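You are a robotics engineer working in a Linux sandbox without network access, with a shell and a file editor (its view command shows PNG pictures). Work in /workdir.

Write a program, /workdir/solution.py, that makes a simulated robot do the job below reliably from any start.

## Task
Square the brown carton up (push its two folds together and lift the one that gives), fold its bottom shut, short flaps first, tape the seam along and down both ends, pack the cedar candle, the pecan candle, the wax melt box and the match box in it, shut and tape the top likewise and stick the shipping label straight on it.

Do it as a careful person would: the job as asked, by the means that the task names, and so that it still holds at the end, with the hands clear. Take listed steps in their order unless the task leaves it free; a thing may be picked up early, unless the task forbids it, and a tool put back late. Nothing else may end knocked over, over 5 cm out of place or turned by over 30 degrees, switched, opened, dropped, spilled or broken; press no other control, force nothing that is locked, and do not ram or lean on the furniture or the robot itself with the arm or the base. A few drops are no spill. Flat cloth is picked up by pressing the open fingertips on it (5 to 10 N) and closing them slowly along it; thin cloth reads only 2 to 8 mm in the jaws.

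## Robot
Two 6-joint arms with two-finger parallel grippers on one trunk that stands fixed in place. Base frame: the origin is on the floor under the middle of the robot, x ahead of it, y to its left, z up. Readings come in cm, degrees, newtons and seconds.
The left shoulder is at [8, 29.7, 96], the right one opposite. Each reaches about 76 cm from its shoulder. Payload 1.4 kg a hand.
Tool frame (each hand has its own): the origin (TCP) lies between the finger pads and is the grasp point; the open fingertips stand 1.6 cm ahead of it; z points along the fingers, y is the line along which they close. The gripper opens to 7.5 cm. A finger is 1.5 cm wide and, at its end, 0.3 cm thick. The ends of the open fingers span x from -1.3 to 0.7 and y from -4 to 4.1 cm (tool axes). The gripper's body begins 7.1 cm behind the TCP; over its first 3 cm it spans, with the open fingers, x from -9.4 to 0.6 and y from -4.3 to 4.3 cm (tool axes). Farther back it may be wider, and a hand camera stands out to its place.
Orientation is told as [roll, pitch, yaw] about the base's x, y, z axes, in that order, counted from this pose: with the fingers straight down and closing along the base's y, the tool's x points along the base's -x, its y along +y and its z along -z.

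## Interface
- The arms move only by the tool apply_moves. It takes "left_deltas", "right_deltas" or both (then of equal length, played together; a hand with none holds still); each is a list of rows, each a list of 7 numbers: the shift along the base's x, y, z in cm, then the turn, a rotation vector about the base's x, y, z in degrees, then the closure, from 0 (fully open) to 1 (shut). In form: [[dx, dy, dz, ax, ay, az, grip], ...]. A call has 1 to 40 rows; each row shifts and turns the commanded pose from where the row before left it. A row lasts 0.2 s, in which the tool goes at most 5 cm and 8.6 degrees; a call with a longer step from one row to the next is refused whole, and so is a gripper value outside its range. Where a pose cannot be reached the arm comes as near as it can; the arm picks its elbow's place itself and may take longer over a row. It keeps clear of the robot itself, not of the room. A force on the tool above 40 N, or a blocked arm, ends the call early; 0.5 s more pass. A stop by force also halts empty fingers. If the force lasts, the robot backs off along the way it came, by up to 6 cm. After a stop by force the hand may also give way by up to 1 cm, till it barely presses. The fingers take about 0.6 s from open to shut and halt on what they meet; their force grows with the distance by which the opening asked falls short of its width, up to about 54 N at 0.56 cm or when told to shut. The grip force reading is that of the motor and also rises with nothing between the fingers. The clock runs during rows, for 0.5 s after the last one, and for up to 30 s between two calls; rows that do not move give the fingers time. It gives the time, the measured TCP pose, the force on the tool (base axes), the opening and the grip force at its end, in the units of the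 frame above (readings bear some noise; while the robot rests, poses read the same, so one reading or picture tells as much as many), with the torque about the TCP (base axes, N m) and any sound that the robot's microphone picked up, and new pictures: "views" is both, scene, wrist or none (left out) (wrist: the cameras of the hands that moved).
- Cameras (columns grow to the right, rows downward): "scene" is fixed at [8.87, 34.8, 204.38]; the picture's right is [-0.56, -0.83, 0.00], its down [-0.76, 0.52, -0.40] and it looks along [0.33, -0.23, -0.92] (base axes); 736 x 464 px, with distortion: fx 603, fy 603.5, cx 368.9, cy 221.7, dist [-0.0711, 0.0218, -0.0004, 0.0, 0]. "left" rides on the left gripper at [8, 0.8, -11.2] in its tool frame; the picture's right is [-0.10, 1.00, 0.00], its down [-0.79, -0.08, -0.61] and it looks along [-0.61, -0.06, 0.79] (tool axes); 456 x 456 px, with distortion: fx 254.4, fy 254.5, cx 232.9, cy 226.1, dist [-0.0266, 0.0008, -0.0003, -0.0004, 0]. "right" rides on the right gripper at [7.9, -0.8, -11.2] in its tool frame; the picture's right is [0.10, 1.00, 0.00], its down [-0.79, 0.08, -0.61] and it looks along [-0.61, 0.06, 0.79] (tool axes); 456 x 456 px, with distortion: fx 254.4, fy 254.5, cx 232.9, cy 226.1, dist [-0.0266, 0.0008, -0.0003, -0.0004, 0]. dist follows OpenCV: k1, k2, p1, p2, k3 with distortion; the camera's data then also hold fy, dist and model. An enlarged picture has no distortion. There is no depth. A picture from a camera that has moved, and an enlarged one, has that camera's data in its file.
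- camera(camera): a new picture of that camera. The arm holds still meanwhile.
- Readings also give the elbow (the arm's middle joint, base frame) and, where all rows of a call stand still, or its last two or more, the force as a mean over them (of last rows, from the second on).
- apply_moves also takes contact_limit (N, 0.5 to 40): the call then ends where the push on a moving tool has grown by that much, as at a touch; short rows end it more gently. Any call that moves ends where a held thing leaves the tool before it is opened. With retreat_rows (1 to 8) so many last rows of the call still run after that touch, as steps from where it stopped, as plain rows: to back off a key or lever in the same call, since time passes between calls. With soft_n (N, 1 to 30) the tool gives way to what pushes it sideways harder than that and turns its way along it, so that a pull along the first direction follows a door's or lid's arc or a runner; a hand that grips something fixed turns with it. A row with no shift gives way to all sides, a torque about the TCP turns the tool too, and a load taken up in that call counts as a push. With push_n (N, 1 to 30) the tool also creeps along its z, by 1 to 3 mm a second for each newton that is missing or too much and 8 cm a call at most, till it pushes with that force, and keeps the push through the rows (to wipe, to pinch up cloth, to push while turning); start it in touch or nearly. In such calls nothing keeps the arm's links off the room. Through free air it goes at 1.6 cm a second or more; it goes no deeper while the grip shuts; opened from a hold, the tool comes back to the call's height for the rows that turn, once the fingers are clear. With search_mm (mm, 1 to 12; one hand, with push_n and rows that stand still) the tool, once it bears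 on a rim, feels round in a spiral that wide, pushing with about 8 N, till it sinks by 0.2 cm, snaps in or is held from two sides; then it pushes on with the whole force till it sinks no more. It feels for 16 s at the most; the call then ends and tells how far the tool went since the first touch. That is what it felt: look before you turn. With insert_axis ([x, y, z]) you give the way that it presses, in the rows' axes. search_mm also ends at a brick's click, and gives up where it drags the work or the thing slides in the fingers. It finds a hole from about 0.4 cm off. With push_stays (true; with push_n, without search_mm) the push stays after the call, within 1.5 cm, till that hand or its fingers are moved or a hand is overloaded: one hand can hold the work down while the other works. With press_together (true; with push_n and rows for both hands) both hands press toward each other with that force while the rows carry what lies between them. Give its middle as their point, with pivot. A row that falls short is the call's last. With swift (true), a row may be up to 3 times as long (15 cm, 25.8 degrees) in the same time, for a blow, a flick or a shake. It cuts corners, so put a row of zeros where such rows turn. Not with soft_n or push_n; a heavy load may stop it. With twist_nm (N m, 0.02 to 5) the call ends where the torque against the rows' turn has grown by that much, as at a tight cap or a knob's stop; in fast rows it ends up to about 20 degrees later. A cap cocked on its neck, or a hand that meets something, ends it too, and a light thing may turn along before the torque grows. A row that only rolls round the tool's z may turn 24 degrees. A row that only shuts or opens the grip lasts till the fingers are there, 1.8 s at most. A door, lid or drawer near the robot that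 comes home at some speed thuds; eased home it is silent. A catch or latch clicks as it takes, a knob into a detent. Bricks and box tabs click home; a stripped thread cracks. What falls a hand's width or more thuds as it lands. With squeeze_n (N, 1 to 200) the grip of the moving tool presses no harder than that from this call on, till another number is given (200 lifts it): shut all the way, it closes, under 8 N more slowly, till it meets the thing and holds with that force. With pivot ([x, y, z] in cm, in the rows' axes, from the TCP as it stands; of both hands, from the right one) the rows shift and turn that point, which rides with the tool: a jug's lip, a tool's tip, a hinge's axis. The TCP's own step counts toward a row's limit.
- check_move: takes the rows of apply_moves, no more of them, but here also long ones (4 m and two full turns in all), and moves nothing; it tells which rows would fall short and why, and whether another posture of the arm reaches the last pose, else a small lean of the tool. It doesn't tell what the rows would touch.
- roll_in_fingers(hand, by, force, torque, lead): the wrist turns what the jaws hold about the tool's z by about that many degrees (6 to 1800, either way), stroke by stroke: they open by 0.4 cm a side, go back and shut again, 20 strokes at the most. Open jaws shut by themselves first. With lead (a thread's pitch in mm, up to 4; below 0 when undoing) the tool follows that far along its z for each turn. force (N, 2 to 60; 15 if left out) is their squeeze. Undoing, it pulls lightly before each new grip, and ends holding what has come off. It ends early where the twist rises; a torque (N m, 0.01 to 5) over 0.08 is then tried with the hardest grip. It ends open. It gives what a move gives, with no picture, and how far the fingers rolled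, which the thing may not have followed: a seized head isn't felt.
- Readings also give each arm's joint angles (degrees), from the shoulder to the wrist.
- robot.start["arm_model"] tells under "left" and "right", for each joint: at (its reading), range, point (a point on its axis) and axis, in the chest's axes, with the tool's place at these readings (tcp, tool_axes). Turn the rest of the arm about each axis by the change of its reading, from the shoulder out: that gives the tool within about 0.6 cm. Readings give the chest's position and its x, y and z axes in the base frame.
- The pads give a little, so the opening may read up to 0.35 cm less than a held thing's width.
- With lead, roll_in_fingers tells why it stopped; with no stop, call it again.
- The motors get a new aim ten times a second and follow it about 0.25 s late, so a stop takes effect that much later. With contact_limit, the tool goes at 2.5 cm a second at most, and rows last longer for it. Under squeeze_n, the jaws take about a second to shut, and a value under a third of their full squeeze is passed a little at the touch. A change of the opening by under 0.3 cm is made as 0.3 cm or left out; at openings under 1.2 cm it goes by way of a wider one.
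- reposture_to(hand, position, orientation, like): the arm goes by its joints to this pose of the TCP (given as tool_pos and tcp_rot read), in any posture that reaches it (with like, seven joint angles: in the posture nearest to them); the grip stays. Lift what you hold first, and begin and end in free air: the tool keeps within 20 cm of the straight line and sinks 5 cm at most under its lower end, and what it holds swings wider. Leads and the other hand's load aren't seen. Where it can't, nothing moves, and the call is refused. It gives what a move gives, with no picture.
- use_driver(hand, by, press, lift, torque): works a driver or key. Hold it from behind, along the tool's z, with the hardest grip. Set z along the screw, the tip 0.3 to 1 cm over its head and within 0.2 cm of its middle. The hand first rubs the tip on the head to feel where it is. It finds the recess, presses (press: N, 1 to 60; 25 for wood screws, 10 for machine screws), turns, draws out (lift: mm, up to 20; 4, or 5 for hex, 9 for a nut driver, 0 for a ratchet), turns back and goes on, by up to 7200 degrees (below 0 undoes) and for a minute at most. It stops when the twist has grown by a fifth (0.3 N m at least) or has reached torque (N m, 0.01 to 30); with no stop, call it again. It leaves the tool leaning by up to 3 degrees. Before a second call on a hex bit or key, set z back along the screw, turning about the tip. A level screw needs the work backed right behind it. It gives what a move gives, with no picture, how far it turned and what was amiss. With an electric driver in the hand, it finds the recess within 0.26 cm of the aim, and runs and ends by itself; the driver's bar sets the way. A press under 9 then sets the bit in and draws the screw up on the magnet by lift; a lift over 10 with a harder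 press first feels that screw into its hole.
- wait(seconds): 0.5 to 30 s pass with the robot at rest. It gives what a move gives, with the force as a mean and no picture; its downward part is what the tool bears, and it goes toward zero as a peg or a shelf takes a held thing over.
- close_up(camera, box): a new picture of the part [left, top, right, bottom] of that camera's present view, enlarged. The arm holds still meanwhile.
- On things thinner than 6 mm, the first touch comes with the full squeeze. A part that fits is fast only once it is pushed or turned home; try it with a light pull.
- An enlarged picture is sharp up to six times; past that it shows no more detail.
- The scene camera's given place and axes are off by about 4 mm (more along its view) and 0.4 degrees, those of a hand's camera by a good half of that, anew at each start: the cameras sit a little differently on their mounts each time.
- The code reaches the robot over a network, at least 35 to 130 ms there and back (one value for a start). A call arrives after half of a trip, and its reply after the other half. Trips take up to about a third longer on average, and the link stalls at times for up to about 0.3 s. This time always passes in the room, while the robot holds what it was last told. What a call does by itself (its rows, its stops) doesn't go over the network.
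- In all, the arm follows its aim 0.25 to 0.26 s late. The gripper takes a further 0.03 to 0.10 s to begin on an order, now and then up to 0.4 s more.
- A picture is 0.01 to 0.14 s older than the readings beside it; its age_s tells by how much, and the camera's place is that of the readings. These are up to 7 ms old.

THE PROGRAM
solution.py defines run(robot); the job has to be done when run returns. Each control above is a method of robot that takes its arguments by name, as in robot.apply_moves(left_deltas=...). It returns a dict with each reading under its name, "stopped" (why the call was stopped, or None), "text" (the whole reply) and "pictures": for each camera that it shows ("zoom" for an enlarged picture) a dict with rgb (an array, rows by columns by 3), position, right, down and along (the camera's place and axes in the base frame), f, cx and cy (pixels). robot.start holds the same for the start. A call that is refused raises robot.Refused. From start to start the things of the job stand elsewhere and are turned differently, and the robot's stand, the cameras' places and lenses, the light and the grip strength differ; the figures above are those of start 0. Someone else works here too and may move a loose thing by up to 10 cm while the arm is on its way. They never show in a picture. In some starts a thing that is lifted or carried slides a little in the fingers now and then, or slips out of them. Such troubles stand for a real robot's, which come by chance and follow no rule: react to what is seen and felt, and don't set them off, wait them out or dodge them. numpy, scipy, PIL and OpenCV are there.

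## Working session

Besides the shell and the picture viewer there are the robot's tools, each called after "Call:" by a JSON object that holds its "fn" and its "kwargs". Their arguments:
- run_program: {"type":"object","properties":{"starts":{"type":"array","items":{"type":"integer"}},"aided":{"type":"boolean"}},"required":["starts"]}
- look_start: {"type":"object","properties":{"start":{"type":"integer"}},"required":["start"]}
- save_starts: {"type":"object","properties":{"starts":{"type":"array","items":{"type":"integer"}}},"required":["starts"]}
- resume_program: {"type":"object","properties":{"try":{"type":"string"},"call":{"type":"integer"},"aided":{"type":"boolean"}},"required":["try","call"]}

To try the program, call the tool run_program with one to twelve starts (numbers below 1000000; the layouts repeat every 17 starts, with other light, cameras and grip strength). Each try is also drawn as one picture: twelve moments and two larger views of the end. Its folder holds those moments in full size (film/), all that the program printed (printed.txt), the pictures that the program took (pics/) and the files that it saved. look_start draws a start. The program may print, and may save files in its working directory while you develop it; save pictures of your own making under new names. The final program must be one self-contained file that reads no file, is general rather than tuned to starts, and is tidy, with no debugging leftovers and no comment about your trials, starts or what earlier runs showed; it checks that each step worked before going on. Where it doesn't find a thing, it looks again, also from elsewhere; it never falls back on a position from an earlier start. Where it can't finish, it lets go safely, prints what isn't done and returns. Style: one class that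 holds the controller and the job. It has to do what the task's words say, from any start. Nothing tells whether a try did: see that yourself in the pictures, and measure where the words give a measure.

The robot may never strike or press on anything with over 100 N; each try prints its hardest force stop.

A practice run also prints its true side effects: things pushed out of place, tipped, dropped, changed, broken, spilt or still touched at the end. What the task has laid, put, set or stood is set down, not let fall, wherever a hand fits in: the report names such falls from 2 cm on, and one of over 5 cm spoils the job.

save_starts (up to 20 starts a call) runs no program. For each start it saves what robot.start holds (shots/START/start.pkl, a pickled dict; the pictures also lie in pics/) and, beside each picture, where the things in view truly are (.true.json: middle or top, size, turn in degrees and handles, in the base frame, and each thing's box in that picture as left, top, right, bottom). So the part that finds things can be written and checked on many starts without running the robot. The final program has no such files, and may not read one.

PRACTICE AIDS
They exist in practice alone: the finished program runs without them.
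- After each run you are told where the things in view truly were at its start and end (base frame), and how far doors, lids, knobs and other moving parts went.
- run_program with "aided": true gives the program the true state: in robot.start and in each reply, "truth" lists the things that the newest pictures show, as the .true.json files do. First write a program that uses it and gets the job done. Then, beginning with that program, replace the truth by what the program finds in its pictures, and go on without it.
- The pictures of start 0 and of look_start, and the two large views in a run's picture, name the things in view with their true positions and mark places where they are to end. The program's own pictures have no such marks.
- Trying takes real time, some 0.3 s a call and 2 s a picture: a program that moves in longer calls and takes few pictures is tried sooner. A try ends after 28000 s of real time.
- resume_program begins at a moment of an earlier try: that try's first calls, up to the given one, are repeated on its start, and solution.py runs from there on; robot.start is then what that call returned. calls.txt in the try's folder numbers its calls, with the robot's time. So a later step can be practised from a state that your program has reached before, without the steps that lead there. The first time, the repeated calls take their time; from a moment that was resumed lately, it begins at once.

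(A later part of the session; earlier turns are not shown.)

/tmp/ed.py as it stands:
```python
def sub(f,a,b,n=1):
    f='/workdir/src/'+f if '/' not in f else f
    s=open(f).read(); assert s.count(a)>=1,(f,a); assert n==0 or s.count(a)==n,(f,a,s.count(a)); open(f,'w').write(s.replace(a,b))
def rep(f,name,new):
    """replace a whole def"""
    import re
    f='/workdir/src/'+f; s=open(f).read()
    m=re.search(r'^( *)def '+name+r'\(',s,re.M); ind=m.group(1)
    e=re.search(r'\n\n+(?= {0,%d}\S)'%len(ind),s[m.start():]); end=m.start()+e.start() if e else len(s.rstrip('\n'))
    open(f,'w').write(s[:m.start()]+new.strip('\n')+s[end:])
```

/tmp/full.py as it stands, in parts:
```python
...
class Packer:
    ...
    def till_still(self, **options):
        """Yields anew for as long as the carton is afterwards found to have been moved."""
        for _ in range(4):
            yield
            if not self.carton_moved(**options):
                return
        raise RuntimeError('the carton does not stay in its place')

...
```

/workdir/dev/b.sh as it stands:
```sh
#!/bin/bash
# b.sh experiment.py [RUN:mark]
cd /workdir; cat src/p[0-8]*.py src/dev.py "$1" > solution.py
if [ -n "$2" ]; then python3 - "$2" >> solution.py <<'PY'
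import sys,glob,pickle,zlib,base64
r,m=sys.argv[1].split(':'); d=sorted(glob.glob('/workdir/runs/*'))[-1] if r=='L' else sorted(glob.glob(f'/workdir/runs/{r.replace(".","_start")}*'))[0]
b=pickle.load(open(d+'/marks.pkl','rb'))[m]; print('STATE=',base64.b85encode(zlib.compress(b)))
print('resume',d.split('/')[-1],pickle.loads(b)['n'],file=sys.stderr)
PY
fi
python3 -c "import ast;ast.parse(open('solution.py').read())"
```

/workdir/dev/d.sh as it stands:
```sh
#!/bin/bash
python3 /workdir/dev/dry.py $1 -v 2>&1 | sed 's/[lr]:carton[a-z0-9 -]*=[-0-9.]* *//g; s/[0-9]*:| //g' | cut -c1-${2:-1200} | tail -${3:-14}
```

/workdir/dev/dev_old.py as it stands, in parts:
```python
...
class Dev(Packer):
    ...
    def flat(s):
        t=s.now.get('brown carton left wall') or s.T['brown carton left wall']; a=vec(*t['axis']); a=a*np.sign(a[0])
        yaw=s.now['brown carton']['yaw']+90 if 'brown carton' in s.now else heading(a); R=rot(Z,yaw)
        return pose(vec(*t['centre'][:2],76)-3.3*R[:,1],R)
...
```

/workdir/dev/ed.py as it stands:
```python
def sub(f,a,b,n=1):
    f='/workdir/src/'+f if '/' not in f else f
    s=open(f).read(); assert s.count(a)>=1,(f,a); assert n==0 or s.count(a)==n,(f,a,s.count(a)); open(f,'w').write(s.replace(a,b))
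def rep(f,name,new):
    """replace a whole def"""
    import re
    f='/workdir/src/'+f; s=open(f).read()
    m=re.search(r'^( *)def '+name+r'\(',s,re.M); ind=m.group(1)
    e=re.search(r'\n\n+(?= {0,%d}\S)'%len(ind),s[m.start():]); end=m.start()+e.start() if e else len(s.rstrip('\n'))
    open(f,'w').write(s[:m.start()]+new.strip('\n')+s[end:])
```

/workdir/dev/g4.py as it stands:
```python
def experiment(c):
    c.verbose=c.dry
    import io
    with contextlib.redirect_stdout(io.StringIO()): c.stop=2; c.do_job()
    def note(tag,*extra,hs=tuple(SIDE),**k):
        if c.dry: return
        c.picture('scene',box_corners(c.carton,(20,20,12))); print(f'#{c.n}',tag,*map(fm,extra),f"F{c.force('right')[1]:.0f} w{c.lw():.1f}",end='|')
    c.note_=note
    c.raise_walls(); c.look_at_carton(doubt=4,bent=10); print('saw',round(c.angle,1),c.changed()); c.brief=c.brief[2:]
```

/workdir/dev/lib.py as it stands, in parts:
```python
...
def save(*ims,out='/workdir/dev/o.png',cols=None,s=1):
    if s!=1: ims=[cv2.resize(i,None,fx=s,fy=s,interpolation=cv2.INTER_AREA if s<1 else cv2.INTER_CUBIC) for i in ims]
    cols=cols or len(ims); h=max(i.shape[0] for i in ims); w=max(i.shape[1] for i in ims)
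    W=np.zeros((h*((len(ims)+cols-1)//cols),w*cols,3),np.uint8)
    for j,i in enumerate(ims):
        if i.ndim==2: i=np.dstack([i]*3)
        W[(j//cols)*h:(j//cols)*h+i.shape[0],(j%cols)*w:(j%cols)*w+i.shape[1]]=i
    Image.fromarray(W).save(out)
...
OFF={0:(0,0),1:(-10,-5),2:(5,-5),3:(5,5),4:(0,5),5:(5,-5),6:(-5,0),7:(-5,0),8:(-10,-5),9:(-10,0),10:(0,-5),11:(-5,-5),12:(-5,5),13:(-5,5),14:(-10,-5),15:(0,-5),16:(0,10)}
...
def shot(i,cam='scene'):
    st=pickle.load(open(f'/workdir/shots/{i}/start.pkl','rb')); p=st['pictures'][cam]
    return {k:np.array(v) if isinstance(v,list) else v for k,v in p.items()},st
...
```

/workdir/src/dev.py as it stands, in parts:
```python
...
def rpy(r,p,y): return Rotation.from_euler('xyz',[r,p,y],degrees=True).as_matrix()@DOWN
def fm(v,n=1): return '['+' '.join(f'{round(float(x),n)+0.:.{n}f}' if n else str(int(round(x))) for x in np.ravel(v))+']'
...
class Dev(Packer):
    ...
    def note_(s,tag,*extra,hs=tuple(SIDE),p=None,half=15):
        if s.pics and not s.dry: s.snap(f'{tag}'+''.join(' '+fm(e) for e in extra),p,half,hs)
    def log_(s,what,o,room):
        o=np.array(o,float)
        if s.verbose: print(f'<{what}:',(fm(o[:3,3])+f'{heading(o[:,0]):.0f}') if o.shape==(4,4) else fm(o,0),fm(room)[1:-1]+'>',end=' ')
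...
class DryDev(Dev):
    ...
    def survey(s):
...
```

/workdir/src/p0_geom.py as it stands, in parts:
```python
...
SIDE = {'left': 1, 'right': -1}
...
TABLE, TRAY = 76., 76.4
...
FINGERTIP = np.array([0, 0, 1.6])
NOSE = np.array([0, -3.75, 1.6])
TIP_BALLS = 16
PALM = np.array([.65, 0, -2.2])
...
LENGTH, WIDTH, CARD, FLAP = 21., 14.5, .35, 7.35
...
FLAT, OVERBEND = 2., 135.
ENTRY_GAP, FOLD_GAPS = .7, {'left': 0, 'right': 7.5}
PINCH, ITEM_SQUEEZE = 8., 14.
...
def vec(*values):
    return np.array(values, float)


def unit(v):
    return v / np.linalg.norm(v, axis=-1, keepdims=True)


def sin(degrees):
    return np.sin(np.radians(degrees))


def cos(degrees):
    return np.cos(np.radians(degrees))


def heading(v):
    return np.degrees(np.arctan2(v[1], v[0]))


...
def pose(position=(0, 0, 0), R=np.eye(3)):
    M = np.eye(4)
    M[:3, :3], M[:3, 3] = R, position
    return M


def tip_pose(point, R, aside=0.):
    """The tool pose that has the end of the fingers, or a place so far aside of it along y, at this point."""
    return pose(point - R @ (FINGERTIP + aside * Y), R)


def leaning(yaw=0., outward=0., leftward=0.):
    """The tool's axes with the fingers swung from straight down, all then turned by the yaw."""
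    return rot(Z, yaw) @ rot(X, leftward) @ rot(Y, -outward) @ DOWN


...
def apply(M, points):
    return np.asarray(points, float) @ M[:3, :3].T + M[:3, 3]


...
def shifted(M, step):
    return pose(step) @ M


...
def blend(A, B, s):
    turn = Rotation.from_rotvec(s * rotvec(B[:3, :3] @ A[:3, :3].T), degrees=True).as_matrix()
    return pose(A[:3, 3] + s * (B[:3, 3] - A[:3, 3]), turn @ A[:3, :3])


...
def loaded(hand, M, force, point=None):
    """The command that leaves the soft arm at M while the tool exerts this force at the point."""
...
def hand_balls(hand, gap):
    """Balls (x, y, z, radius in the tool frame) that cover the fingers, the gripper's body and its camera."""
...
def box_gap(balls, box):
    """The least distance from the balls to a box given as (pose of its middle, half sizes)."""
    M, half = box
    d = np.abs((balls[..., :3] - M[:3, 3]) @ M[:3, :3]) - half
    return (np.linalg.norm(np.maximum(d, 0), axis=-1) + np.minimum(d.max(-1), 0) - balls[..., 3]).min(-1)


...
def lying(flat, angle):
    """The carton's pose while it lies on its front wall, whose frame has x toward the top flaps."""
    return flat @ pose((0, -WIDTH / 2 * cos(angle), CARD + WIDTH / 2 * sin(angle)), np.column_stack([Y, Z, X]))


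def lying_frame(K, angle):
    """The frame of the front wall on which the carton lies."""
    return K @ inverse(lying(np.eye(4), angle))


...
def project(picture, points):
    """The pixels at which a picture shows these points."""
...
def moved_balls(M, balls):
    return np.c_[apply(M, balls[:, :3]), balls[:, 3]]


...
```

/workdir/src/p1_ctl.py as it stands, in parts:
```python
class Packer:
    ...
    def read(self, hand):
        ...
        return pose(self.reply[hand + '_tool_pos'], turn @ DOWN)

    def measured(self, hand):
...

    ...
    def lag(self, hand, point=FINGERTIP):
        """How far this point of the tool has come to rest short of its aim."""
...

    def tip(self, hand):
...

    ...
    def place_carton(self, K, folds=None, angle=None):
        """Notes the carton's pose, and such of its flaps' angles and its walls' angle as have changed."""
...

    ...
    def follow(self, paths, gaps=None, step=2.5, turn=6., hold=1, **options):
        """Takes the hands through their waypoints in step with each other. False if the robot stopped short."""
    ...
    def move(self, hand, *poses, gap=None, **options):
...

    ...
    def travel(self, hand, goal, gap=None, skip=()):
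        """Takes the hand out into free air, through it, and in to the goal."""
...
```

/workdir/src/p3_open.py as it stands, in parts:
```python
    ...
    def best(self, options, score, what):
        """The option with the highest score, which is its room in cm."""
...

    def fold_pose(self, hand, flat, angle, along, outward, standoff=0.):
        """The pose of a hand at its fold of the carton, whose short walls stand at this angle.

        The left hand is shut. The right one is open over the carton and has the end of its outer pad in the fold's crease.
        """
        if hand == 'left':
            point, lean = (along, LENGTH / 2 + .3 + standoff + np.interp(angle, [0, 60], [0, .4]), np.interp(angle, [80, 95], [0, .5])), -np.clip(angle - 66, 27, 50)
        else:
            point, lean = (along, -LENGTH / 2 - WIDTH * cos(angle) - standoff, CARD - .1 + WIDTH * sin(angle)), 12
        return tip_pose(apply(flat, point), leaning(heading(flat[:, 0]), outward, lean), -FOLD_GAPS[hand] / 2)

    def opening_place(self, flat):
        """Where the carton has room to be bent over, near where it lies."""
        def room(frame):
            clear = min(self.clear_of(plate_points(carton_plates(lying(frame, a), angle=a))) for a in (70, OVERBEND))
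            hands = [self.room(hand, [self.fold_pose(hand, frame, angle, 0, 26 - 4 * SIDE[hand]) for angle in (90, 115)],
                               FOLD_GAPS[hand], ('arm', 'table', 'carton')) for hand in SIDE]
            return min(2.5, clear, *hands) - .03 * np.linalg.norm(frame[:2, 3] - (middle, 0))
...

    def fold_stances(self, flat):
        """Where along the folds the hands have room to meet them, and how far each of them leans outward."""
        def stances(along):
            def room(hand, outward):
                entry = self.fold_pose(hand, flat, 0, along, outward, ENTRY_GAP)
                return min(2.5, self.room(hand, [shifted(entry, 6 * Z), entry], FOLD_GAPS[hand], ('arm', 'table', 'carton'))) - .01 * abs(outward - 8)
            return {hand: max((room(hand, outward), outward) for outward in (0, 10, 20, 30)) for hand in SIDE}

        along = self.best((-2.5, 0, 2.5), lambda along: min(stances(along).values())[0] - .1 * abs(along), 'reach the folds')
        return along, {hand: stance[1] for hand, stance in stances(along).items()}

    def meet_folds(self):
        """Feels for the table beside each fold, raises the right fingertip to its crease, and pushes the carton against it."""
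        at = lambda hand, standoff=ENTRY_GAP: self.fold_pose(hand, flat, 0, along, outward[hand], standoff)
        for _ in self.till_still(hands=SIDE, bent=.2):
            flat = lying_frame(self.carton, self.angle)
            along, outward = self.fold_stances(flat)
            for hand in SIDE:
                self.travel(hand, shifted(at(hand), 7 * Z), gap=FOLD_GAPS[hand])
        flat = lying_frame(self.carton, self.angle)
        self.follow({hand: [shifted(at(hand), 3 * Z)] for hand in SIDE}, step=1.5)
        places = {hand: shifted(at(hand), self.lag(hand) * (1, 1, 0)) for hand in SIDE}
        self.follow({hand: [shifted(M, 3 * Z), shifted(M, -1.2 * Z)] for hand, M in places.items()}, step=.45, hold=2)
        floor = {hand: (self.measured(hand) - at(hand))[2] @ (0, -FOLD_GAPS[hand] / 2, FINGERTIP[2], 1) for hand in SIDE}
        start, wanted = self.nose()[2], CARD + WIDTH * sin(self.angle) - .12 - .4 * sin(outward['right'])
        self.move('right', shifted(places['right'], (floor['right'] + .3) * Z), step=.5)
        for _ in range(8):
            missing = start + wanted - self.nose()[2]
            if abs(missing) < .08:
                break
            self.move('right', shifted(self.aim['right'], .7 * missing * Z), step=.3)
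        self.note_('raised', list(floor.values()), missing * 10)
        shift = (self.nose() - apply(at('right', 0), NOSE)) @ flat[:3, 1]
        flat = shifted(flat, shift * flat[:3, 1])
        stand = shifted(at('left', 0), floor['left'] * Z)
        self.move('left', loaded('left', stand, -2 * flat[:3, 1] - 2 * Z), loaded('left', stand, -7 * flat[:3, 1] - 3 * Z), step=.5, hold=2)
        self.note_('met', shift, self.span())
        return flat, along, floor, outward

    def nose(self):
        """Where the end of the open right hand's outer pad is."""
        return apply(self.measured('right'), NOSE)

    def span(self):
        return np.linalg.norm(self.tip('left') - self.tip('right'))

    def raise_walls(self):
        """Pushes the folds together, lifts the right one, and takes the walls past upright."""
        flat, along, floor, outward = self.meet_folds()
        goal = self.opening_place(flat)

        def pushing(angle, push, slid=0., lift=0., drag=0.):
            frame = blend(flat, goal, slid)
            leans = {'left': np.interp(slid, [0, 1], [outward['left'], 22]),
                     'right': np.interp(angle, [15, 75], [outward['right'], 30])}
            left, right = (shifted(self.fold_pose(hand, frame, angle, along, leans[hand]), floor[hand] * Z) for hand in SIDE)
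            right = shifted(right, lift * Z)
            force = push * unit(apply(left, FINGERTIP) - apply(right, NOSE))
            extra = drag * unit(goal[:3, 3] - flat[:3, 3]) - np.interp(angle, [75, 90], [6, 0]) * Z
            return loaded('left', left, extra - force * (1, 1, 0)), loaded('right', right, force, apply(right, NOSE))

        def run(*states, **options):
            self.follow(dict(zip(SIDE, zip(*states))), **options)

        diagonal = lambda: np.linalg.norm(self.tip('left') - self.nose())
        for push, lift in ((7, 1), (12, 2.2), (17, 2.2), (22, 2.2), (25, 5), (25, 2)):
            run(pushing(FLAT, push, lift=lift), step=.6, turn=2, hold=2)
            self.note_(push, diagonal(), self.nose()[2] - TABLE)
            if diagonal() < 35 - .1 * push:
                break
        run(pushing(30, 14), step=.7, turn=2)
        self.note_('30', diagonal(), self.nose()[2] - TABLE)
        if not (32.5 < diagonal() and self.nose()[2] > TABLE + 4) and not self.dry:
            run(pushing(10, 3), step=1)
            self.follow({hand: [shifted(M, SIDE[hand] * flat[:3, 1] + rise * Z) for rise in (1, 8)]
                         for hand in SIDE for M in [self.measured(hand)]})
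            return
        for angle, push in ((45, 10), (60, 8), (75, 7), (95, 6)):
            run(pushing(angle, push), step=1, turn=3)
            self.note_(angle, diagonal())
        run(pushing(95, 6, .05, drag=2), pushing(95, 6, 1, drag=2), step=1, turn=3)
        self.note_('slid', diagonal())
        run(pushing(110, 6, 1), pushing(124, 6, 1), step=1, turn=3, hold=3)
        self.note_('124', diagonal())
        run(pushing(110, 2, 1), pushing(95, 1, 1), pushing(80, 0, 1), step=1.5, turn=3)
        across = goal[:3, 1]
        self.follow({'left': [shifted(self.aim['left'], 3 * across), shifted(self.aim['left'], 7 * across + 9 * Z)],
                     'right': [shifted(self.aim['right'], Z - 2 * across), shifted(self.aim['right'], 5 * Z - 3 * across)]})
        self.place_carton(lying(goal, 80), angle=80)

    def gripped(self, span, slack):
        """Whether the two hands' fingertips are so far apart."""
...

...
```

```bash
cd /workdir && cat > dev/g5.py <<'E'
def experiment(c):
    import io
    for i in range(17):
        c.robot.layout=i; c.survey(); flat=lying_frame(c.carton,2); o=f'{i}'
        d=lambda y,n: [box_gap(np.r_[apply(flat,(a,y,.6)),0][None],c.world[n]) for a in (-12,-2.5,2.5,12)]
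        print(o,fm(d(-25,'feeder')),fm(d(10.5,'tray')),fm(flat[:2,3]-OFF[i]),fm(c.label[:2,3]-OFF[i]),round(heading(c.label[:,0])))
E
dev/b.sh dev/g5.py; python dev/dry.py 0 -v 2>&1 | head -17; python - <<'E'
exec(open('dev/lib.py').read())
p,st=shot(1); im=p['rgb'].copy(); k=5; im=cv2.resize(im,None,fx=k,fy=k,interpolation=cv2.INTER_CUBIC); im=np.clip(im*2.,0,255).astype(np.uint8); out=[]
for h in SIDE:
    M=pose(st[h+'_tool_pos'],rpy(*st[h+'_tcp_rot'])); b=moved_balls(M,hand_balls(h,7.5))
    for x in b[:33]:
        u=project(p,x[:3])*k+k/2; r=x[3]*p['f']/((x[:3]-p['position'])@p['along'])*k; cv2.circle(im,(int(u[0]),int(u[1])),int(r),(0,255,0))
    u=(project(p,apply(M,(-3,0,-5)))*k).astype(int); out.append(im[u[1]-280:u[1]+280,u[0]-330:u[0]+330])
save(*out)
E
```

```text
0 [12.0 5.8 5.7 5.7] [11.0 3.0 2.8 2.8] [46.5 7.2] [50.9 -29.5] 0
1 [12.0 5.8 5.7 5.7] [11.0 3.0 2.8 2.8] [46.5 7.2] [50.9 -29.5] 0
2 [14.6 5.1 0.7 -0.4] [8.5 2.2 3.3 5.4] [47.0 8.1] [49.4 -24.1] -5
3 [16.6 7.2 2.7 2.8] [14.5 6.7 5.5 6.4] [42.3 5.6] [48.7 -28.6] -13
4 [11.6 5.6 4.4 2.1] [6.5 3.5 4.3 5.9] [49.1 6.2] [48.6 -29.2] 5
5 [15.0 7.3 5.9 9.7] [14.9 5.7 2.3 2.4] [41.2 8.0] [44.3 -30.9] -28
6 [12.2 6.0 3.7 0.4] [13.5 5.1 3.7 3.0] [42.4 6.2] [50.6 -27.3] 30
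7 [7.1 7.9 8.7 15.1] [18.7 9.4 4.8 0.9] [43.0 6.0] [45.5 -33.5] 13
8 [7.8 3.5 4.5 6.7] [4.0 3.3 3.1 10.6] [49.0 4.7] [44.3 -30.1] -19
9 [18.6 9.4 5.1 4.7] [6.0 3.3 4.2 6.1] [46.5 6.6] [49.3 -30.5] -26
10 [6.5 2.4 2.5 4.4] [10.6 5.2 4.1 1.9] [48.8 8.5] [50.9 -24.9] 3
11 [5.0 1.9 0.3 8.5] [17.0 8.1 4.5 3.4] [44.1 5.0] [46.3 -28.6] 28
12 [5.4 3.2 2.3 7.2] [13.6 9.0 6.6 2.2] [48.2 5.8] [52.6 -28.4] 22
13 [8.4 5.2 4.6 5.3] [16.6 8.8 6.6 6.4] [43.6 3.8] [49.9 -31.5] 15
14 [2.0 3.0 3.7 9.6] [5.6 3.6 2.6 7.6] [47.9 5.6] [44.1 -28.3] -4
15 [2.1 4.6 6.1 13.7] [14.3 7.4 5.2 1.1] [42.7 6.0] [46.9 -29.2] 9
16 [12.0 5.8 5.7 5.7] [11.0 3.0 2.8 2.8] [46.5 7.2] [50.9 -29.5] 0
```

View /workdir/dev/o.png

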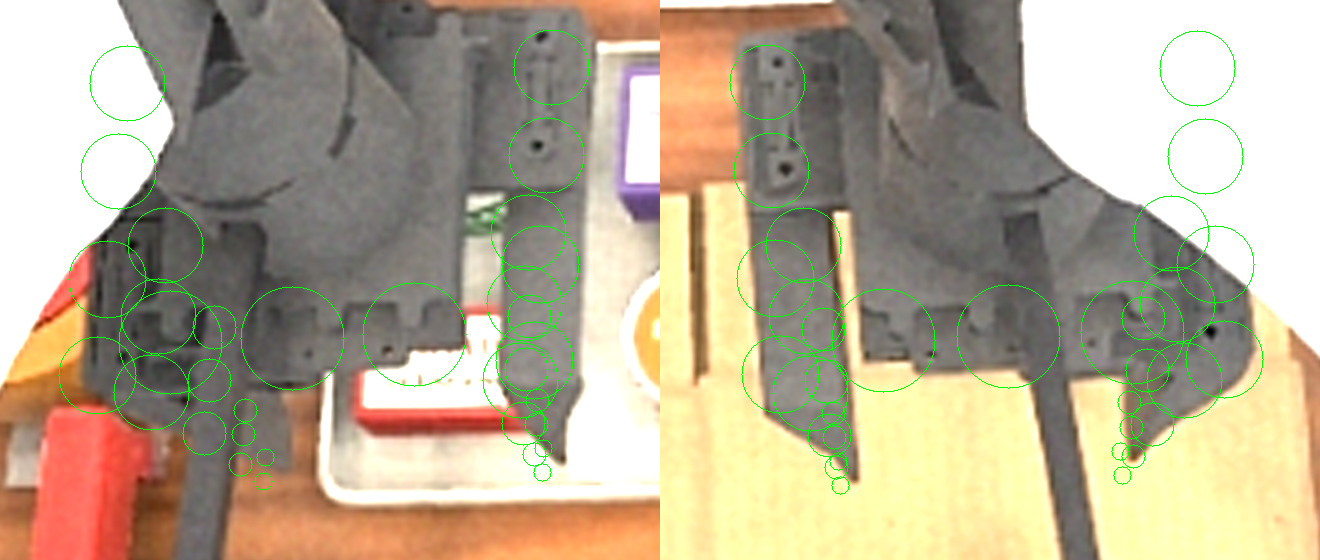

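```bash
cd /workdir && python - <<'E'
exec(open('dev/ed.py').read())
sub('p0_geom.py',"ENTRY_GAP, FOLD_GAPS = .7, {'left': 0, 'right': 7.5}","ENTRY_GAP, FOLD_LEANS = .7, {'left': (-27, -18, -9), 'right': (15, 5, -5, -13)}")
sub('p0_geom.py',"NOSE = np.array([0, -3.75, 1.6])\n","")
rep('p3_open.py','fold_pose','''
    def fold_pose(self, hand, flat, angle, along, outward, lean=None, standoff=0.):
        """The pose of a shut hand with the edge of its fingertips in the crease of its fold, the short walls at this angle."""
        if hand == 'left':
            point = (along, LENGTH / 2 + standoff + np.interp(angle, [0, 60], [.3, .7]), np.interp(angle, [80, 95], [0, .5]))
            usual = -np.clip(angle - 66, 27, 50)
        else:
            point, usual = (along, -LENGTH / 2 - WIDTH * cos(angle) - standoff - .3, WIDTH * sin(angle)), 15
        return tip_pose(apply(flat, point), leaning(heading(flat[:, 0]), outward, usual if lean is None else lean))
''')
sub('p3_open.py',"for angle in (90, 115)],\n                               FOLD_GAPS[hand], ('arm'","for angle in (90, 125)], 0,\n                               ('arm'")
rep('p3_open.py','fold_stances','''
    def fold_stances(self, flat):
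        """Where along the folds the hands have room to meet them, and how far each of them leans outward and sideways."""
        def stances(along):
            def room(hand, stance):
                entry = self.fold_pose(hand, flat, 0, along, *stance, ENTRY_GAP)
                awkward = np.abs(vec(*stance) - (10, FOLD_LEANS[hand][0])).sum()
                return min(1.2, self.room(hand, [shifted(entry, 6 * Z), entry], 0, ('arm', 'table', 'carton'))) - .015 * awkward
            return {hand: max((room(hand, stance), stance) for stance in itertools.product((0, 10, 20, 30), FOLD_LEANS[hand]))
                    for hand in SIDE}

        along = self.best((-3, 0, 3), lambda along: min(stances(along).values())[0] - .05 * abs(along), 'reach the folds')
        self.log_('stances', [s[1] for s in stances(along).values()], [s[0] for s in stances(along).values()])
        return along, {hand: stance[1] for hand, stance in stances(along).items()}
''')
rep('p3_open.py','meet_folds','''
    def meet_folds(self):
        """Feels for the table beside each fold, raises the right fingertips to their crease, and pushes the carton against them."""
        at = lambda hand, standoff=ENTRY_GAP: self.fold_pose(hand, flat, 0, along, *stances[hand], standoff)
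        for _ in self.till_still(hands=SIDE, bent=.2):
            flat = lying_frame(self.carton, self.angle)
            along, stances = self.fold_stances(flat)
            for hand in SIDE:
                self.travel(hand, shifted(at(hand), 7 * Z), gap=0)
        flat = lying_frame(self.carton, self.angle)
        across = flat[:3, 1]
        self.follow({hand: [shifted(at(hand), 3 * Z)] for hand in SIDE}, step=1.5)
        places = {hand: shifted(at(hand), self.lag(hand) * (1, 1, 0)) for hand in SIDE}
        self.follow({hand: [shifted(M, 3 * Z), shifted(M, -1.2 * Z)] for hand, M in places.items()}, step=.45, hold=2)
        floor = {hand: self.tip(hand)[2] - TABLE for hand in SIDE}
        crease = TABLE + floor['right'] + CARD + WIDTH * sin(self.angle) - .1 - .6 * sin(max(stances['right'][1], 0))
        self.move('right', shifted(places['right'], (floor['right'] + .3) * Z), step=.5)
        for _ in range(8):
            missing = crease - self.tip('right')[2]
            if abs(missing) < .08:
                break
            self.move('right', shifted(self.aim['right'], .7 * missing * Z), step=.3)
        self.note_('raised', list(floor.values()), missing * 10)
        shift = (self.tip('right') - apply(at('right', 0), FINGERTIP)) @ across
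        flat = shifted(flat, shift * across)
        stand = shifted(at('left', 0), floor['left'] * Z)
        self.move('left', loaded('left', stand, -2 * across - 2 * Z), loaded('left', stand, -7 * across - 3 * Z), step=.5, hold=2)
        self.note_('met', shift, self.span())
        return flat, along, floor, stances
''')
s=open('src/p3_open.py').read(); a=s.index('    def nose'); b=s.index('    def span'); open('src/p3_open.py','w').write(s[:a]+s[b:])
rep('p3_open.py','raise_walls','''
    def raise_walls(self):
        """Pushes the folds together, lifts the right one, and takes the walls past upright."""
        flat, along, floor, stances = self.meet_folds()
        goal = self.opening_place(flat)

        def pushing(angle, push, slid=0., lift=0., drag=0., leant=1.):
            frame = blend(flat, goal, slid)
            outward = {'left': np.interp(slid, [0, 1], [stances['left'][0], 22]),
                       'right': np.interp(angle, [15, 75], [stances['right'][0], 30])}
            leans = {'left': None if slid or angle > 75 else stances['left'][1], 'right': np.interp(leant, [0, 1], [stances['right'][1], 15])}
            left, right = (shifted(self.fold_pose(hand, frame, angle, along, outward[hand], leans[hand]), floor[hand] * Z) for hand in SIDE)
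            right = shifted(right, lift * Z)
            force = push * unit(apply(left, FINGERTIP) - apply(right, FINGERTIP))
            extra = drag * unit(goal[:3, 3] - flat[:3, 3]) - np.interp(angle, [75, 90], [6, 0]) * Z
            return loaded('left', left, extra - force * (1, 1, 0)), loaded('right', right, force)

        def run(*states, **options):
            self.follow(dict(zip(SIDE, zip(*states))), **options)

        run(pushing(FLAT, 7, lift=.6, leant=0), pushing(FLAT, 7, lift=3, leant=.3), step=.6, turn=3, hold=0)
        for push, lift in ((9, 5), (13, 5), (17, 5), (21, 5), (25, 7), (25, 3)):
            run(pushing(FLAT, push, lift=lift), step=.6, turn=3, hold=2)
            self.note_(push, self.span(), self.tip('right')[2] - TABLE)
            if self.span() < 35.2 - .1 * push:
                break
        run(pushing(30, 14), step=.7, turn=2)
        self.note_('30', self.span(), self.tip('right')[2] - TABLE)
        if not self.gripped(33.8, 1.7) or self.tip('right')[2] < TABLE + 4:
            run(pushing(10, 3), step=1)
            self.follow({hand: [shifted(M, SIDE[hand] * flat[:3, 1] + rise * Z) for rise in (1, 8)]
                         for hand in SIDE for M in [self.measured(hand)]})
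            return
        for angle, push in ((45, 10), (60, 8), (75, 7), (95, 6)):
            run(pushing(angle, push), step=1, turn=3)
            self.note_(angle, self.span())
        run(pushing(95, 6, .05, drag=2), pushing(95, 6, 1, drag=2), step=1, turn=3)
        self.note_('slid', self.span())
        run(pushing(110, 6, 1), pushing(124, 6, 1), step=1, turn=3, hold=3)
        self.note_('124', self.span())
        run(pushing(110, 2, 1), pushing(95, 1, 1), pushing(80, 0, 1), step=1.5, turn=3)
        across = goal[:3, 1]
        self.follow({'left': [shifted(self.aim['left'], 3 * across), shifted(self.aim['left'], 7 * across + 9 * Z)],
                     'right': [shifted(self.aim['right'], Z - 4 * across), shifted(self.aim['right'], 6 * Z - 5 * across)]})
        self.place_carton(lying(goal, 80), angle=80)
''')
E
dev/b.sh dev/g4.py; f(){ echo $1 $(dev/d.sh $1 2000 12 | sed 's/[lr]:table=[-0-9.]* *//g; s/[0-9]*:| //g;s/saw.*//' | cut -c1-150); }; (for s in 1 10 8 11; do f $s; done) & (for s in 9 2 12 14; do f $s; done); wait
```

```text
9 <reach the folds: [3] 0.6> <stances: [10 -27 10 -13] 1.1 0.8> <open the carton: [37.3 -2.5 76.0]-6 2.4> real 2 8:l:item wax melt box=0.5 | 12:l:item pecan candle=0.5 | 13:l:item pecan candle=0.4 | 17:l:item pecan candle=0.2 | 18:l:item pecan candle=-0.1 l:item
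1 <reach the folds: [-3] 0.7> <stances: [10 -9 10 -5] 0.9 0.9> <open the carton: [37.3 -10.0 76.0]0 2.2> real 2 21:l:robot=-0.6 | 22:l:robot=-0.6 (22 calls)
2 <reach the folds: [0] 0.4> <stances: [10 -9 30 15] 0.5 0.4> <open the carton: [43.0 0.0 76.0]0 2.4> real 1 8:r:feeder=0.1 | 9:r:feeder=0.4 | 13:r:feeder=0.4 | 19:l:item pecan candle=0.4 | 20:l:item pecan candle=0.2 | 23:(23 calls)
10 <reach the folds: [0] -0.2> <stances: [10 -27 10 -13] 1.2 -0.2> <open the carton: [44.0 -5.7 76.0]2 2.3> real 2 8:r:feeder=-0.3 l:item wax melt box=0.4 | 9:r:feeder=-0.1 | 10:r:feeder=0.1 | 11:r:feeder=0.3 | 18:l:item wax melt box=0.4 | 23:(23 calls)
12 <reach the folds: [-3] 0.5> <stances: [10 -27 20 -13] 1.2 0.6> <open the carton: [44.0 1.6 76.0]0 2.5> real 2 22:(22 calls)
8 <reach the folds: [0] 0.8> <stances: [10 -9 10 -13] 0.9 0.8> <open the carton: [37.3 -9.5 76.0]-4 2.2> real 2 23:(23 calls)
14 <reach the folds: [0] 0.6> <stances: [10 -9 0 -13] 0.8 0.6> <open the carton: [37.3 -8.6 76.0]0 2.2> real 2 7:r:feeder=0.4 | 22:(22 calls)
11 <reach the folds: [-3] -0.5> <stances: [10 -27 30 -13] 1.2 -0.4> <open the carton: [44.0 -9.1 76.0]0 2.2> real 2 8:r:feeder=0.0 | 9:r:feeder=0.0 | 10:r:feeder=0.1 | 11:r:feeder=0.2 | 13:r:feeder=0.5 | 23:(23 calls)
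```

```bash
cd /workdir && sed -i "s/'left': (-27, -18, -9)/'left': (-27, -22)/" src/p0_geom.py && dev/b.sh dev/g4.py; f(){ echo $1 $(dev/d.sh $1 2000 12 | sed 's/[lr]:table=[-0-9.]* *//g; s/[0-9]*:| //g;s/saw.*//' | cut -c1-150); }; f 1 & f 2; wait
```

```text
2 <reach the folds: [0] 0.1> <stances: [10 -22 30 15] 0.1 0.4> <open the carton: [43.0 0.0 76.0]0 2.4> real 2 8:l:item pecan candle=-0.3 l:tray=0.1 r:feeder=0.1 | 9:r:feeder=0.4 | 12:l:item pecan candle=-0.5 l:tray=0.0 | 13:l:item pecan candle=0.4 r:feeder=0.4
1 <reach the folds: [-3] 0.4> <stances: [10 -22 10 -5] 0.5 0.9> <open the carton: [37.3 -10.0 76.0]0 2.2> real 2 7:l:item pecan candle=-0.3 | 11:l:item pecan candle=0.1 | 21:l:robot=-0.6 | 22:l:robot=-0.6 (22 calls)
```

Call:
{"fn": "run_program", "kwargs": {"starts": [1,4,10], "aided": true}}

```text
start 1: the program ran to its end; ended at 123 s after 84 calls; force stops 1, the hardest at 44 N; side effects: none; picture: runs/077_start1/film.png
truly, at the start (base frame, cm): brown carton middle [36.5, 2.2, 76.2], turned -90.0 degrees; cedar candle middle [47.5, 29.5, 78.3], turned -90.0 degrees; brown carton inside top [32.0, 2.2, 83.6], turned -90.0 degrees; pecan candle middle [39.7, 20.5, 78.3], turned -90.0 degrees; wax melt box middle [47.7, 20.5, 77.8], turned -90.0 degrees; match box middle [39.5, 29.6, 77.5], turned -90.0 degrees; shipping label middle [40.9, -34.5, 83.5], turned -90.0 degrees; brown carton back wall middle [36.5, -12.3, 77.1], turned to 178.0 degrees (shut 90.0, open 0.0); brown carton back bottom flap middle [27.7, -12.3, 77.1], turned to 0.0 degrees (shut 90.0, open 0.0); brown carton back top flap middle [45.3, -12.3, 77.1], turned to 0.0 degrees (shut 90.0, open 0.0); order tray middle [43.5, 25.0, 76.6],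 turned -90.0 degrees; brown carton front bottom flap middle [27.7, 2.2, 76.2], turned to 0.0 degrees (shut 90.0, open 0.0); brown carton left bottom flap middle [28.1, 5.5, 76.8], turned to 0.0 degrees (shut 90.0, open 0.0); brown carton left wall middle [36.5, 5.5, 76.8], turned to 2.0 degrees (shut 90.0, open 0.0); brown carton front top flap middle [45.3, 2.2, 76.2], turned to 0.0 degrees (shut 90.0, open 0.0); brown carton left top flap middle [44.9, 5.5, 76.8], turned to 0.0 degrees (shut 90.0, open 0.0)
truly, at the end (base frame, cm): brown carton middle [36.3, 4.2, 76.2], turned -95.0 degrees; cedar candle middle [47.5, 29.5, 78.3], turned -90.0 degrees; brown carton inside top [31.9, 4.6, 83.6], turned -95.0 degrees; pecan candle middle [39.7, 20.5, 78.3], turned -90.0 degrees; wax melt box middle [47.7, 20.5, 77.8], turned -90.0 degrees; match box middle [39.5, 29.6, 77.5], turned -90.0 degrees; shipping label middle [40.9, -34.5, 83.5], turned -90.0 degrees; brown carton left wall middle [36.6, 7.5, 76.8], turned to 2.0 degrees (shut 90.0, open 0.0); brown carton left bottom flap middle [28.2, 8.2, 76.8], turned to 0.2 degrees (shut 90.0, open 0.0); brown carton front bottom flap middle [27.6, 5.0, 76.2], turned to 0.1 degrees (shut 90.0, open 0.0); brown carton left top flap middle [44.9, 6.8, 76.8], turned to 0.2 degrees (shut 90.0, open 0.0); brown carton front top flap middle [45.0, 3.5, 76.2], turned to 0.1 degrees (shut 90.0, open 0.0); order tray middle [43.5, 25.0, 76.6], turned -90.0 degrees; label feeder middle [43.5, -34.5, 79.7], turned -90.0 degrees; brown carton back wall middle [35.1, -10.2, 77.1], turned to 178.0 degrees (shut 90.0, open 0.0); brown carton back bottom flap middle [26.3, -9.5, 77.0], turned to 0.4 degrees (shut 90.0, open 0.0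)
truly, parts that move: brown carton back wall turns from 90 (shut) to 0 (open) degrees: 178 at the start, 177.9 to 178 on the way, 178 at the end; brown carton back bottom flap turns from 90 (shut) to 0 (open) degrees: 0 at the start, 0 to 0.4 on the way, 0.4 at the end; brown carton back top flap turns from 90 (shut) to 0 (open) degrees: 0 at the start, 0 to 0.4 on the way, 0.4 at the end; brown carton front bottom flap turns from 90 (shut) to 0 (open) degrees: 0 at the start, 0 to 0.1 on the way, 0.1 at the end; brown carton left bottom flap turns from 90 (shut) to 0 (open) degrees: 0 at the start, 0 to 0.2 on the way, 0.2 at the end; brown carton left wall turns from 90 (shut) to 0 (open) degrees: 2 at the start, 2 to 2.1 on the way, 2 at the end; brown carton front top flap turns from 90 (shut) to 0 (open) degrees: 0 at the start, 0 to 0.1 on the way, 0.1 at the end; brown carton left top flap turns from 90 (shut) to 0 (open) degrees: 0 at the start, 0 to 0.2 on the way, 0.2 at the end
#52 raised [-0.2 -0.4] [0.1] F0 w2.0|#54 met [-0.8] [35.9] F-2 w2.0|#57 9 [35.4] [4.7] F-7 w2.0|#59 13 [35.3] [4.8] F-11 w2.0|#61 17 [35.0] [4.9] F-15 w2.0|#63 21 [34.9] [4.9] F-18 w2.0|#65 25 [34.6] [6.6] F-19 w2.0|#67 25 [34.6] [3.4] F-23 w2.0|#69 30 [35.1] [6.7] F-16 w2.0|#71 45 [35.2] F-14 w2.0|#73 60 [35.2] F-18 w2.1|#75 75 [35.2] F-20 w2.1|#77 95 [34.9] F-23 w2.1|  #78 STOP in row 8 (left hand): the force on the tool passed its limit at 44 N (the rea 
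#79 slid [36.6] F-1 w2.0|#81 124 [13.2] F-0 w2.0|saw 98.5 w2 K[35.7 -3.1 76.7] x85
#78:force on the tool passed its l real 257

start 4: the program ran to its end; ended at 134 s after 72 calls; force stops 0; side effects: none; picture: runs/077_start4/film.png
truly, at the start (base frame, cm): cedar candle middle [57.5, 39.5, 78.3], turned -90.0 degrees; brown carton inside top [44.7, 12.0, 83.6], turned -99.0 degrees; pecan candle middle [49.7, 30.5, 78.3], turned -90.0 degrees; wax melt box middle [57.7, 30.5, 77.8], turned -90.0 degrees; match box middle [49.5, 39.6, 77.5], turned -90.0 degrees; shipping label middle [48.6, -24.2, 83.5], turned -85.0 degrees; brown carton back bottom flap middle [38.1, -1.6, 77.1], turned to 0.0 degrees (shut 90.0, open 0.0); brown carton back wall middle [46.7, -3.0, 77.1], turned to 178.0 degrees (shut 90.0, open 0.0); brown carton front bottom flap middle [40.4, 12.7, 76.2], turned to 0.0 degrees (shut 90.0, open 0.0); brown carton left bottom flap middle [41.3, 15.8, 76.8], turned to 0.0 degrees (shut 90.0, open 0.0); brown carton left wall middle [49.6, 14.5, 76.8], turned to 2.0 degrees (shut 90.0, open 0.0); brown carton back top flap middle [55.4, -4.4, 77.1], turned to 0.0 degrees (shut 90.0, open 0.0); red tape gun middle [47.0, 54.2, 78.9], turned 1.0 degrees; label feeder middle [51.2, -24.0, 79.7], turned -85.0 degrees; teal t-shirt middle [44.1, 73.9, 79.1], its own corners (two of the hem, then the upper outer ends) [[40.9, 72.8, 76.9], [43.5, 72.1, 76.1], [49.9, 65.3, 76.1], [41.4, 83.9, 76.2]], the middle of its top edge [48.5, 75.6, 76.2], 21% lying open; brown carton front top flap middle [57.7, 9.9, 76.2], turned to 0.0 degrees (shut 90.0, open 0.0)
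truly, at the end (base frame, cm): brown carton middle [44.4, -2.2, 76.2], turned -99.0 degrees; cedar candle middle [57.5, 39.5, 78.3], turned -90.0 degrees; pecan candle middle [49.7, 30.5, 78.3], turned -90.0 degrees; wax melt box middle [57.7, 30.5, 77.8], turned -90.0 degrees; match box middle [49.5, 39.6, 77.5], turned -90.0 degrees; shipping label middle [48.6, -24.2, 83.5], turned -85.0 degrees; brown carton back top flap middle [53.0, -4.1, 91.1], turned to -1.2 degrees (shut 90.0, open 0.0); brown carton back wall middle [44.3, -2.7, 91.0], turned to 92.1 degrees (shut 90.0, open 0.0); brown carton left wall middle [46.0, 8.1, 83.6], turned to 87.9 degrees (shut 90.0, open 0.0); brown carton left top flap middle [54.2, 6.7, 83.6], turned to 1.3 degrees (shut 90.0, open 0.0); brown carton right top flap middle [51.0, -14.3, 83.6], turned to -0.1 degrees (shut 90.0, open 0.0); brown carton right wall middle [42.7, -13.1, 83.6], turned to 87.9 degrees (shut 90.0, open 0.0); brown carton left bottom flap middle [37.7, 9.3, 83.6], turned to -0.0 degrees (shut 90.0, open 0.0); brown carton back bottom flap middle [35.7, -1.4, 91.0], turned to 0.0 degrees (shut 90.0, open 0.0); brown carton right bottom flap middle [34.4, -11.8, 83.6], turned to 0.0 degrees (shut 90.0, open 0.0); brown carton front top flap middle [53.0, -3.6, 76.3], turned to 1.2 degrees (shut 90.0, open 0.0)
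truly, parts that move: brown carton back bottom flap turns from 90 (shut) to 0 (open) degrees: 0 at the start, 0 to 0 on the way, 0 at the end; brown carton back wall turns from 90 (shut) to 0 (open) degrees: 178 at the start, 45 to 178 on the way, 92.1 at the end; brown carton front bottom flap turns from 90 (shut) to 0 (open) degrees: 0 at the start, 0 to 0 on the way, 0 at the end; brown carton left bottom flap turns from 90 (shut) to 0 (open) degrees: 0 at the start, 0 to 0 on the way, -0 at the end; brown carton left wall turns from 90 (shut) to 0 (open) degrees: 2 at the start, 2 to 135 on the way, 87.9 at the end; brown carton back top flap turns from 90 (shut) to 0 (open) degrees: 0 at the start, -1.3 to 0 on the way, -1.2 at the end; brown carton front top flap turns from 90 (shut) to 0 (open) degrees: 0 at the start, 0 to 2.4 on the way, 1.2 at the end; brown carton left top flap turns from 90 (shut) to 0 (open) degrees: 0 at the start, 0 to 3.2 on the way, 1.3 at the end
#54 raised [0.4 -0.1] [-0.6] F-1 w2.0|#56 met [-1.1] [35.5] F-1 w2.0|#59 9 [34.9] [4.6] F-7 w2.0|#61 13 [34.4] [4.7] F-10 w11.8|#63 17 [33.8] [5.2] F-14 w19.4|#65 21 [33.4] [5.4] F-18 w20.5|#67 25 [18.7] [12.7] F-4 w132.0|#69 30 [20.6] [11.1] F2 w129.9|saw -2.8 w88 K[44.3 -2.5 83.6] x81
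real 248

start 10: the program ran to its end; ended at 150 s after 90 calls; force stops 0; side effects: none; picture: runs/077_start10/film.png
truly, at the start (base frame, cm): cedar candle middle [59.3, 21.6, 78.3], turned 171.0 degrees; brown carton inside top [44.4, 3.2, 83.6], turned -86.0 degrees; pecan candle middle [51.6, 30.6, 78.3], turned 171.0 degrees; wax melt box middle [50.4, 22.7, 77.8], turned 171.0 degrees; match box middle [60.7, 29.5, 77.5], turned 171.0 degrees; shipping label middle [50.9, -29.9, 83.5], turned -87.0 degrees; brown carton left bottom flap middle [40.3, 6.2, 76.8], turned to 0.0 degrees (shut 90.0, open 0.0); brown carton front bottom flap middle [40.1, 2.9, 76.2], turned to 0.0 degrees (shut 90.0, open 0.0); order tray middle [55.5, 26.2, 76.6], turned 171.0 degrees; brown carton left wall middle [48.6, 6.8, 76.8], turned to 2.0 degrees (shut 90.0, open 0.0); label feeder middle [53.5, -29.8, 79.7], turned -87.0 degrees; brown carton left top flap middle [57.0, 7.4, 76.8], turned to 0.0 degrees (shut 90.0, open 0.0); red tape gun middle [54.9, 45.6, 78.9], turned 7.0 degrees; brown carton right bottom flap middle [41.8, -14.7, 76.4], turned to -0.0 degrees (shut 90.0, open 0.0); brown carton front top flap middle [57.6, 4.2, 76.2], turned to 0.0 degrees (shut 90.0, open 0.0); brown carton back bottom flap middle [41.2, -11.5, 77.1], turned to 0.0 degrees (shut 90.0, open 0.0)
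truly, at the end (base frame, cm): brown carton middle [46.3, -6.6, 76.2], turned -82.0 degrees; cedar candle middle [59.3, 21.6, 78.3], turned 171.0 degrees; pecan candle middle [51.6, 30.6, 78.3], turned 171.0 degrees; wax melt box middle [50.4, 22.7, 77.8], turned 171.0 degrees; match box middle [60.7, 29.5, 77.5], turned 171.0 degrees; shipping label middle [50.8, -30.1, 83.5], turned -86.0 degrees; brown carton left wall middle [45.0, 2.9, 83.6], turned to 81.2 degrees (shut 90.0, open 0.0); brown carton left bottom flap middle [36.7, 1.8, 83.6], turned to 0.0 degrees (shut 90.0, open 0.0); brown carton left top flap middle [53.3, 4.0, 83.5], turned to 1.5 degrees (shut 90.0, open 0.0); brown carton right wall middle [47.9, -18.2, 83.5], turned to 81.2 degrees (shut 90.0, open 0.0); brown carton right bottom flap middle [39.7, -19.4, 83.5], turned to -0.0 degrees (shut 90.0, open 0.0); brown carton back wall middle [46.6, -8.8, 90.9], turned to 98.8 degrees (shut 90.0, open 0.0); brown carton back bottom flap middle [38.0, -10.0, 90.9], turned to 0.0 degrees (shut 90.0, open 0.0); brown carton right top flap middle [56.2, -17.1, 83.5], turned to -0.0 degrees (shut 90.0, open 0.0); order tray middle [55.5, 26.2, 76.6], turned 171.0 degrees; label feeder middle [53.4, -29.9, 79.7], turned -86.0 degrees
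truly, parts that move: brown carton left bottom flap turns from 90 (shut) to 0 (open) degrees: 0 at the start, 0 to 0 on the way, 0 at the end; brown carton front bottom flap turns from 90 (shut) to 0 (open) degrees: 0 at the start, 0 to 1.5 on the way, 1.5 at the end; brown carton left wall turns from 90 (shut) to 0 (open) degrees: 2 at the start, 2 to 135 on the way, 81.2 at the end; brown carton left top flap turns from 90 (shut) to 0 (open) degrees: 0 at the start, 0 to 3.7 on the way, 1.5 at the end; brown carton right bottom flap turns from 90 (shut) to 0 (open) degrees: -0 at the start, -0 to -0 on the way, -0 at the end; brown carton front top flap turns from 90 (shut) to 0 (open) degrees: 0 at the start, 0 to 0 on the way, -0 at the end; brown carton back bottom flap turns from 90 (shut) to 0 (open) degrees: 0 at the start, 0 to 0 on the way, 0 at the end; brown carton right wall turns from 90 (shut) to 0 (open) degrees: 2 at the start, 2 to 135 on the way, 81.2 at the end
#58 raised [0.2 0.2] [0.0] F0 w2.0|#60 met [-0.7] [35.9] F0 w2.0|#63 9 [35.3] [4.6] F-7 w3.8|#65 13 [34.9] [4.7] F-11 w8.7|#67 17 [34.3] [5.0] F-14 w17.8|#69 21 [34.0] [5.3] F-18 w19.3|#71 25 [32.9] [8.5] F-19 w33.8|#73 25 [33.0] [7.8] F-24 w31.0|#75 30 [33.8] [7.7] F-14 w30.0|#77 45 [32.7] F-10 w45.8|#79 60 [30.1] F-5 w67.3|#81 75 [26.9] F-1 w86.6|#83 95 [24.4] F-6 w99.5|#85 slid [23.1] F-2 w106.4|#87 124 [17.4] F-5 w135.0|saw 81.3 w81 K[46.5 -7.7 83.6] x98
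real 308
```

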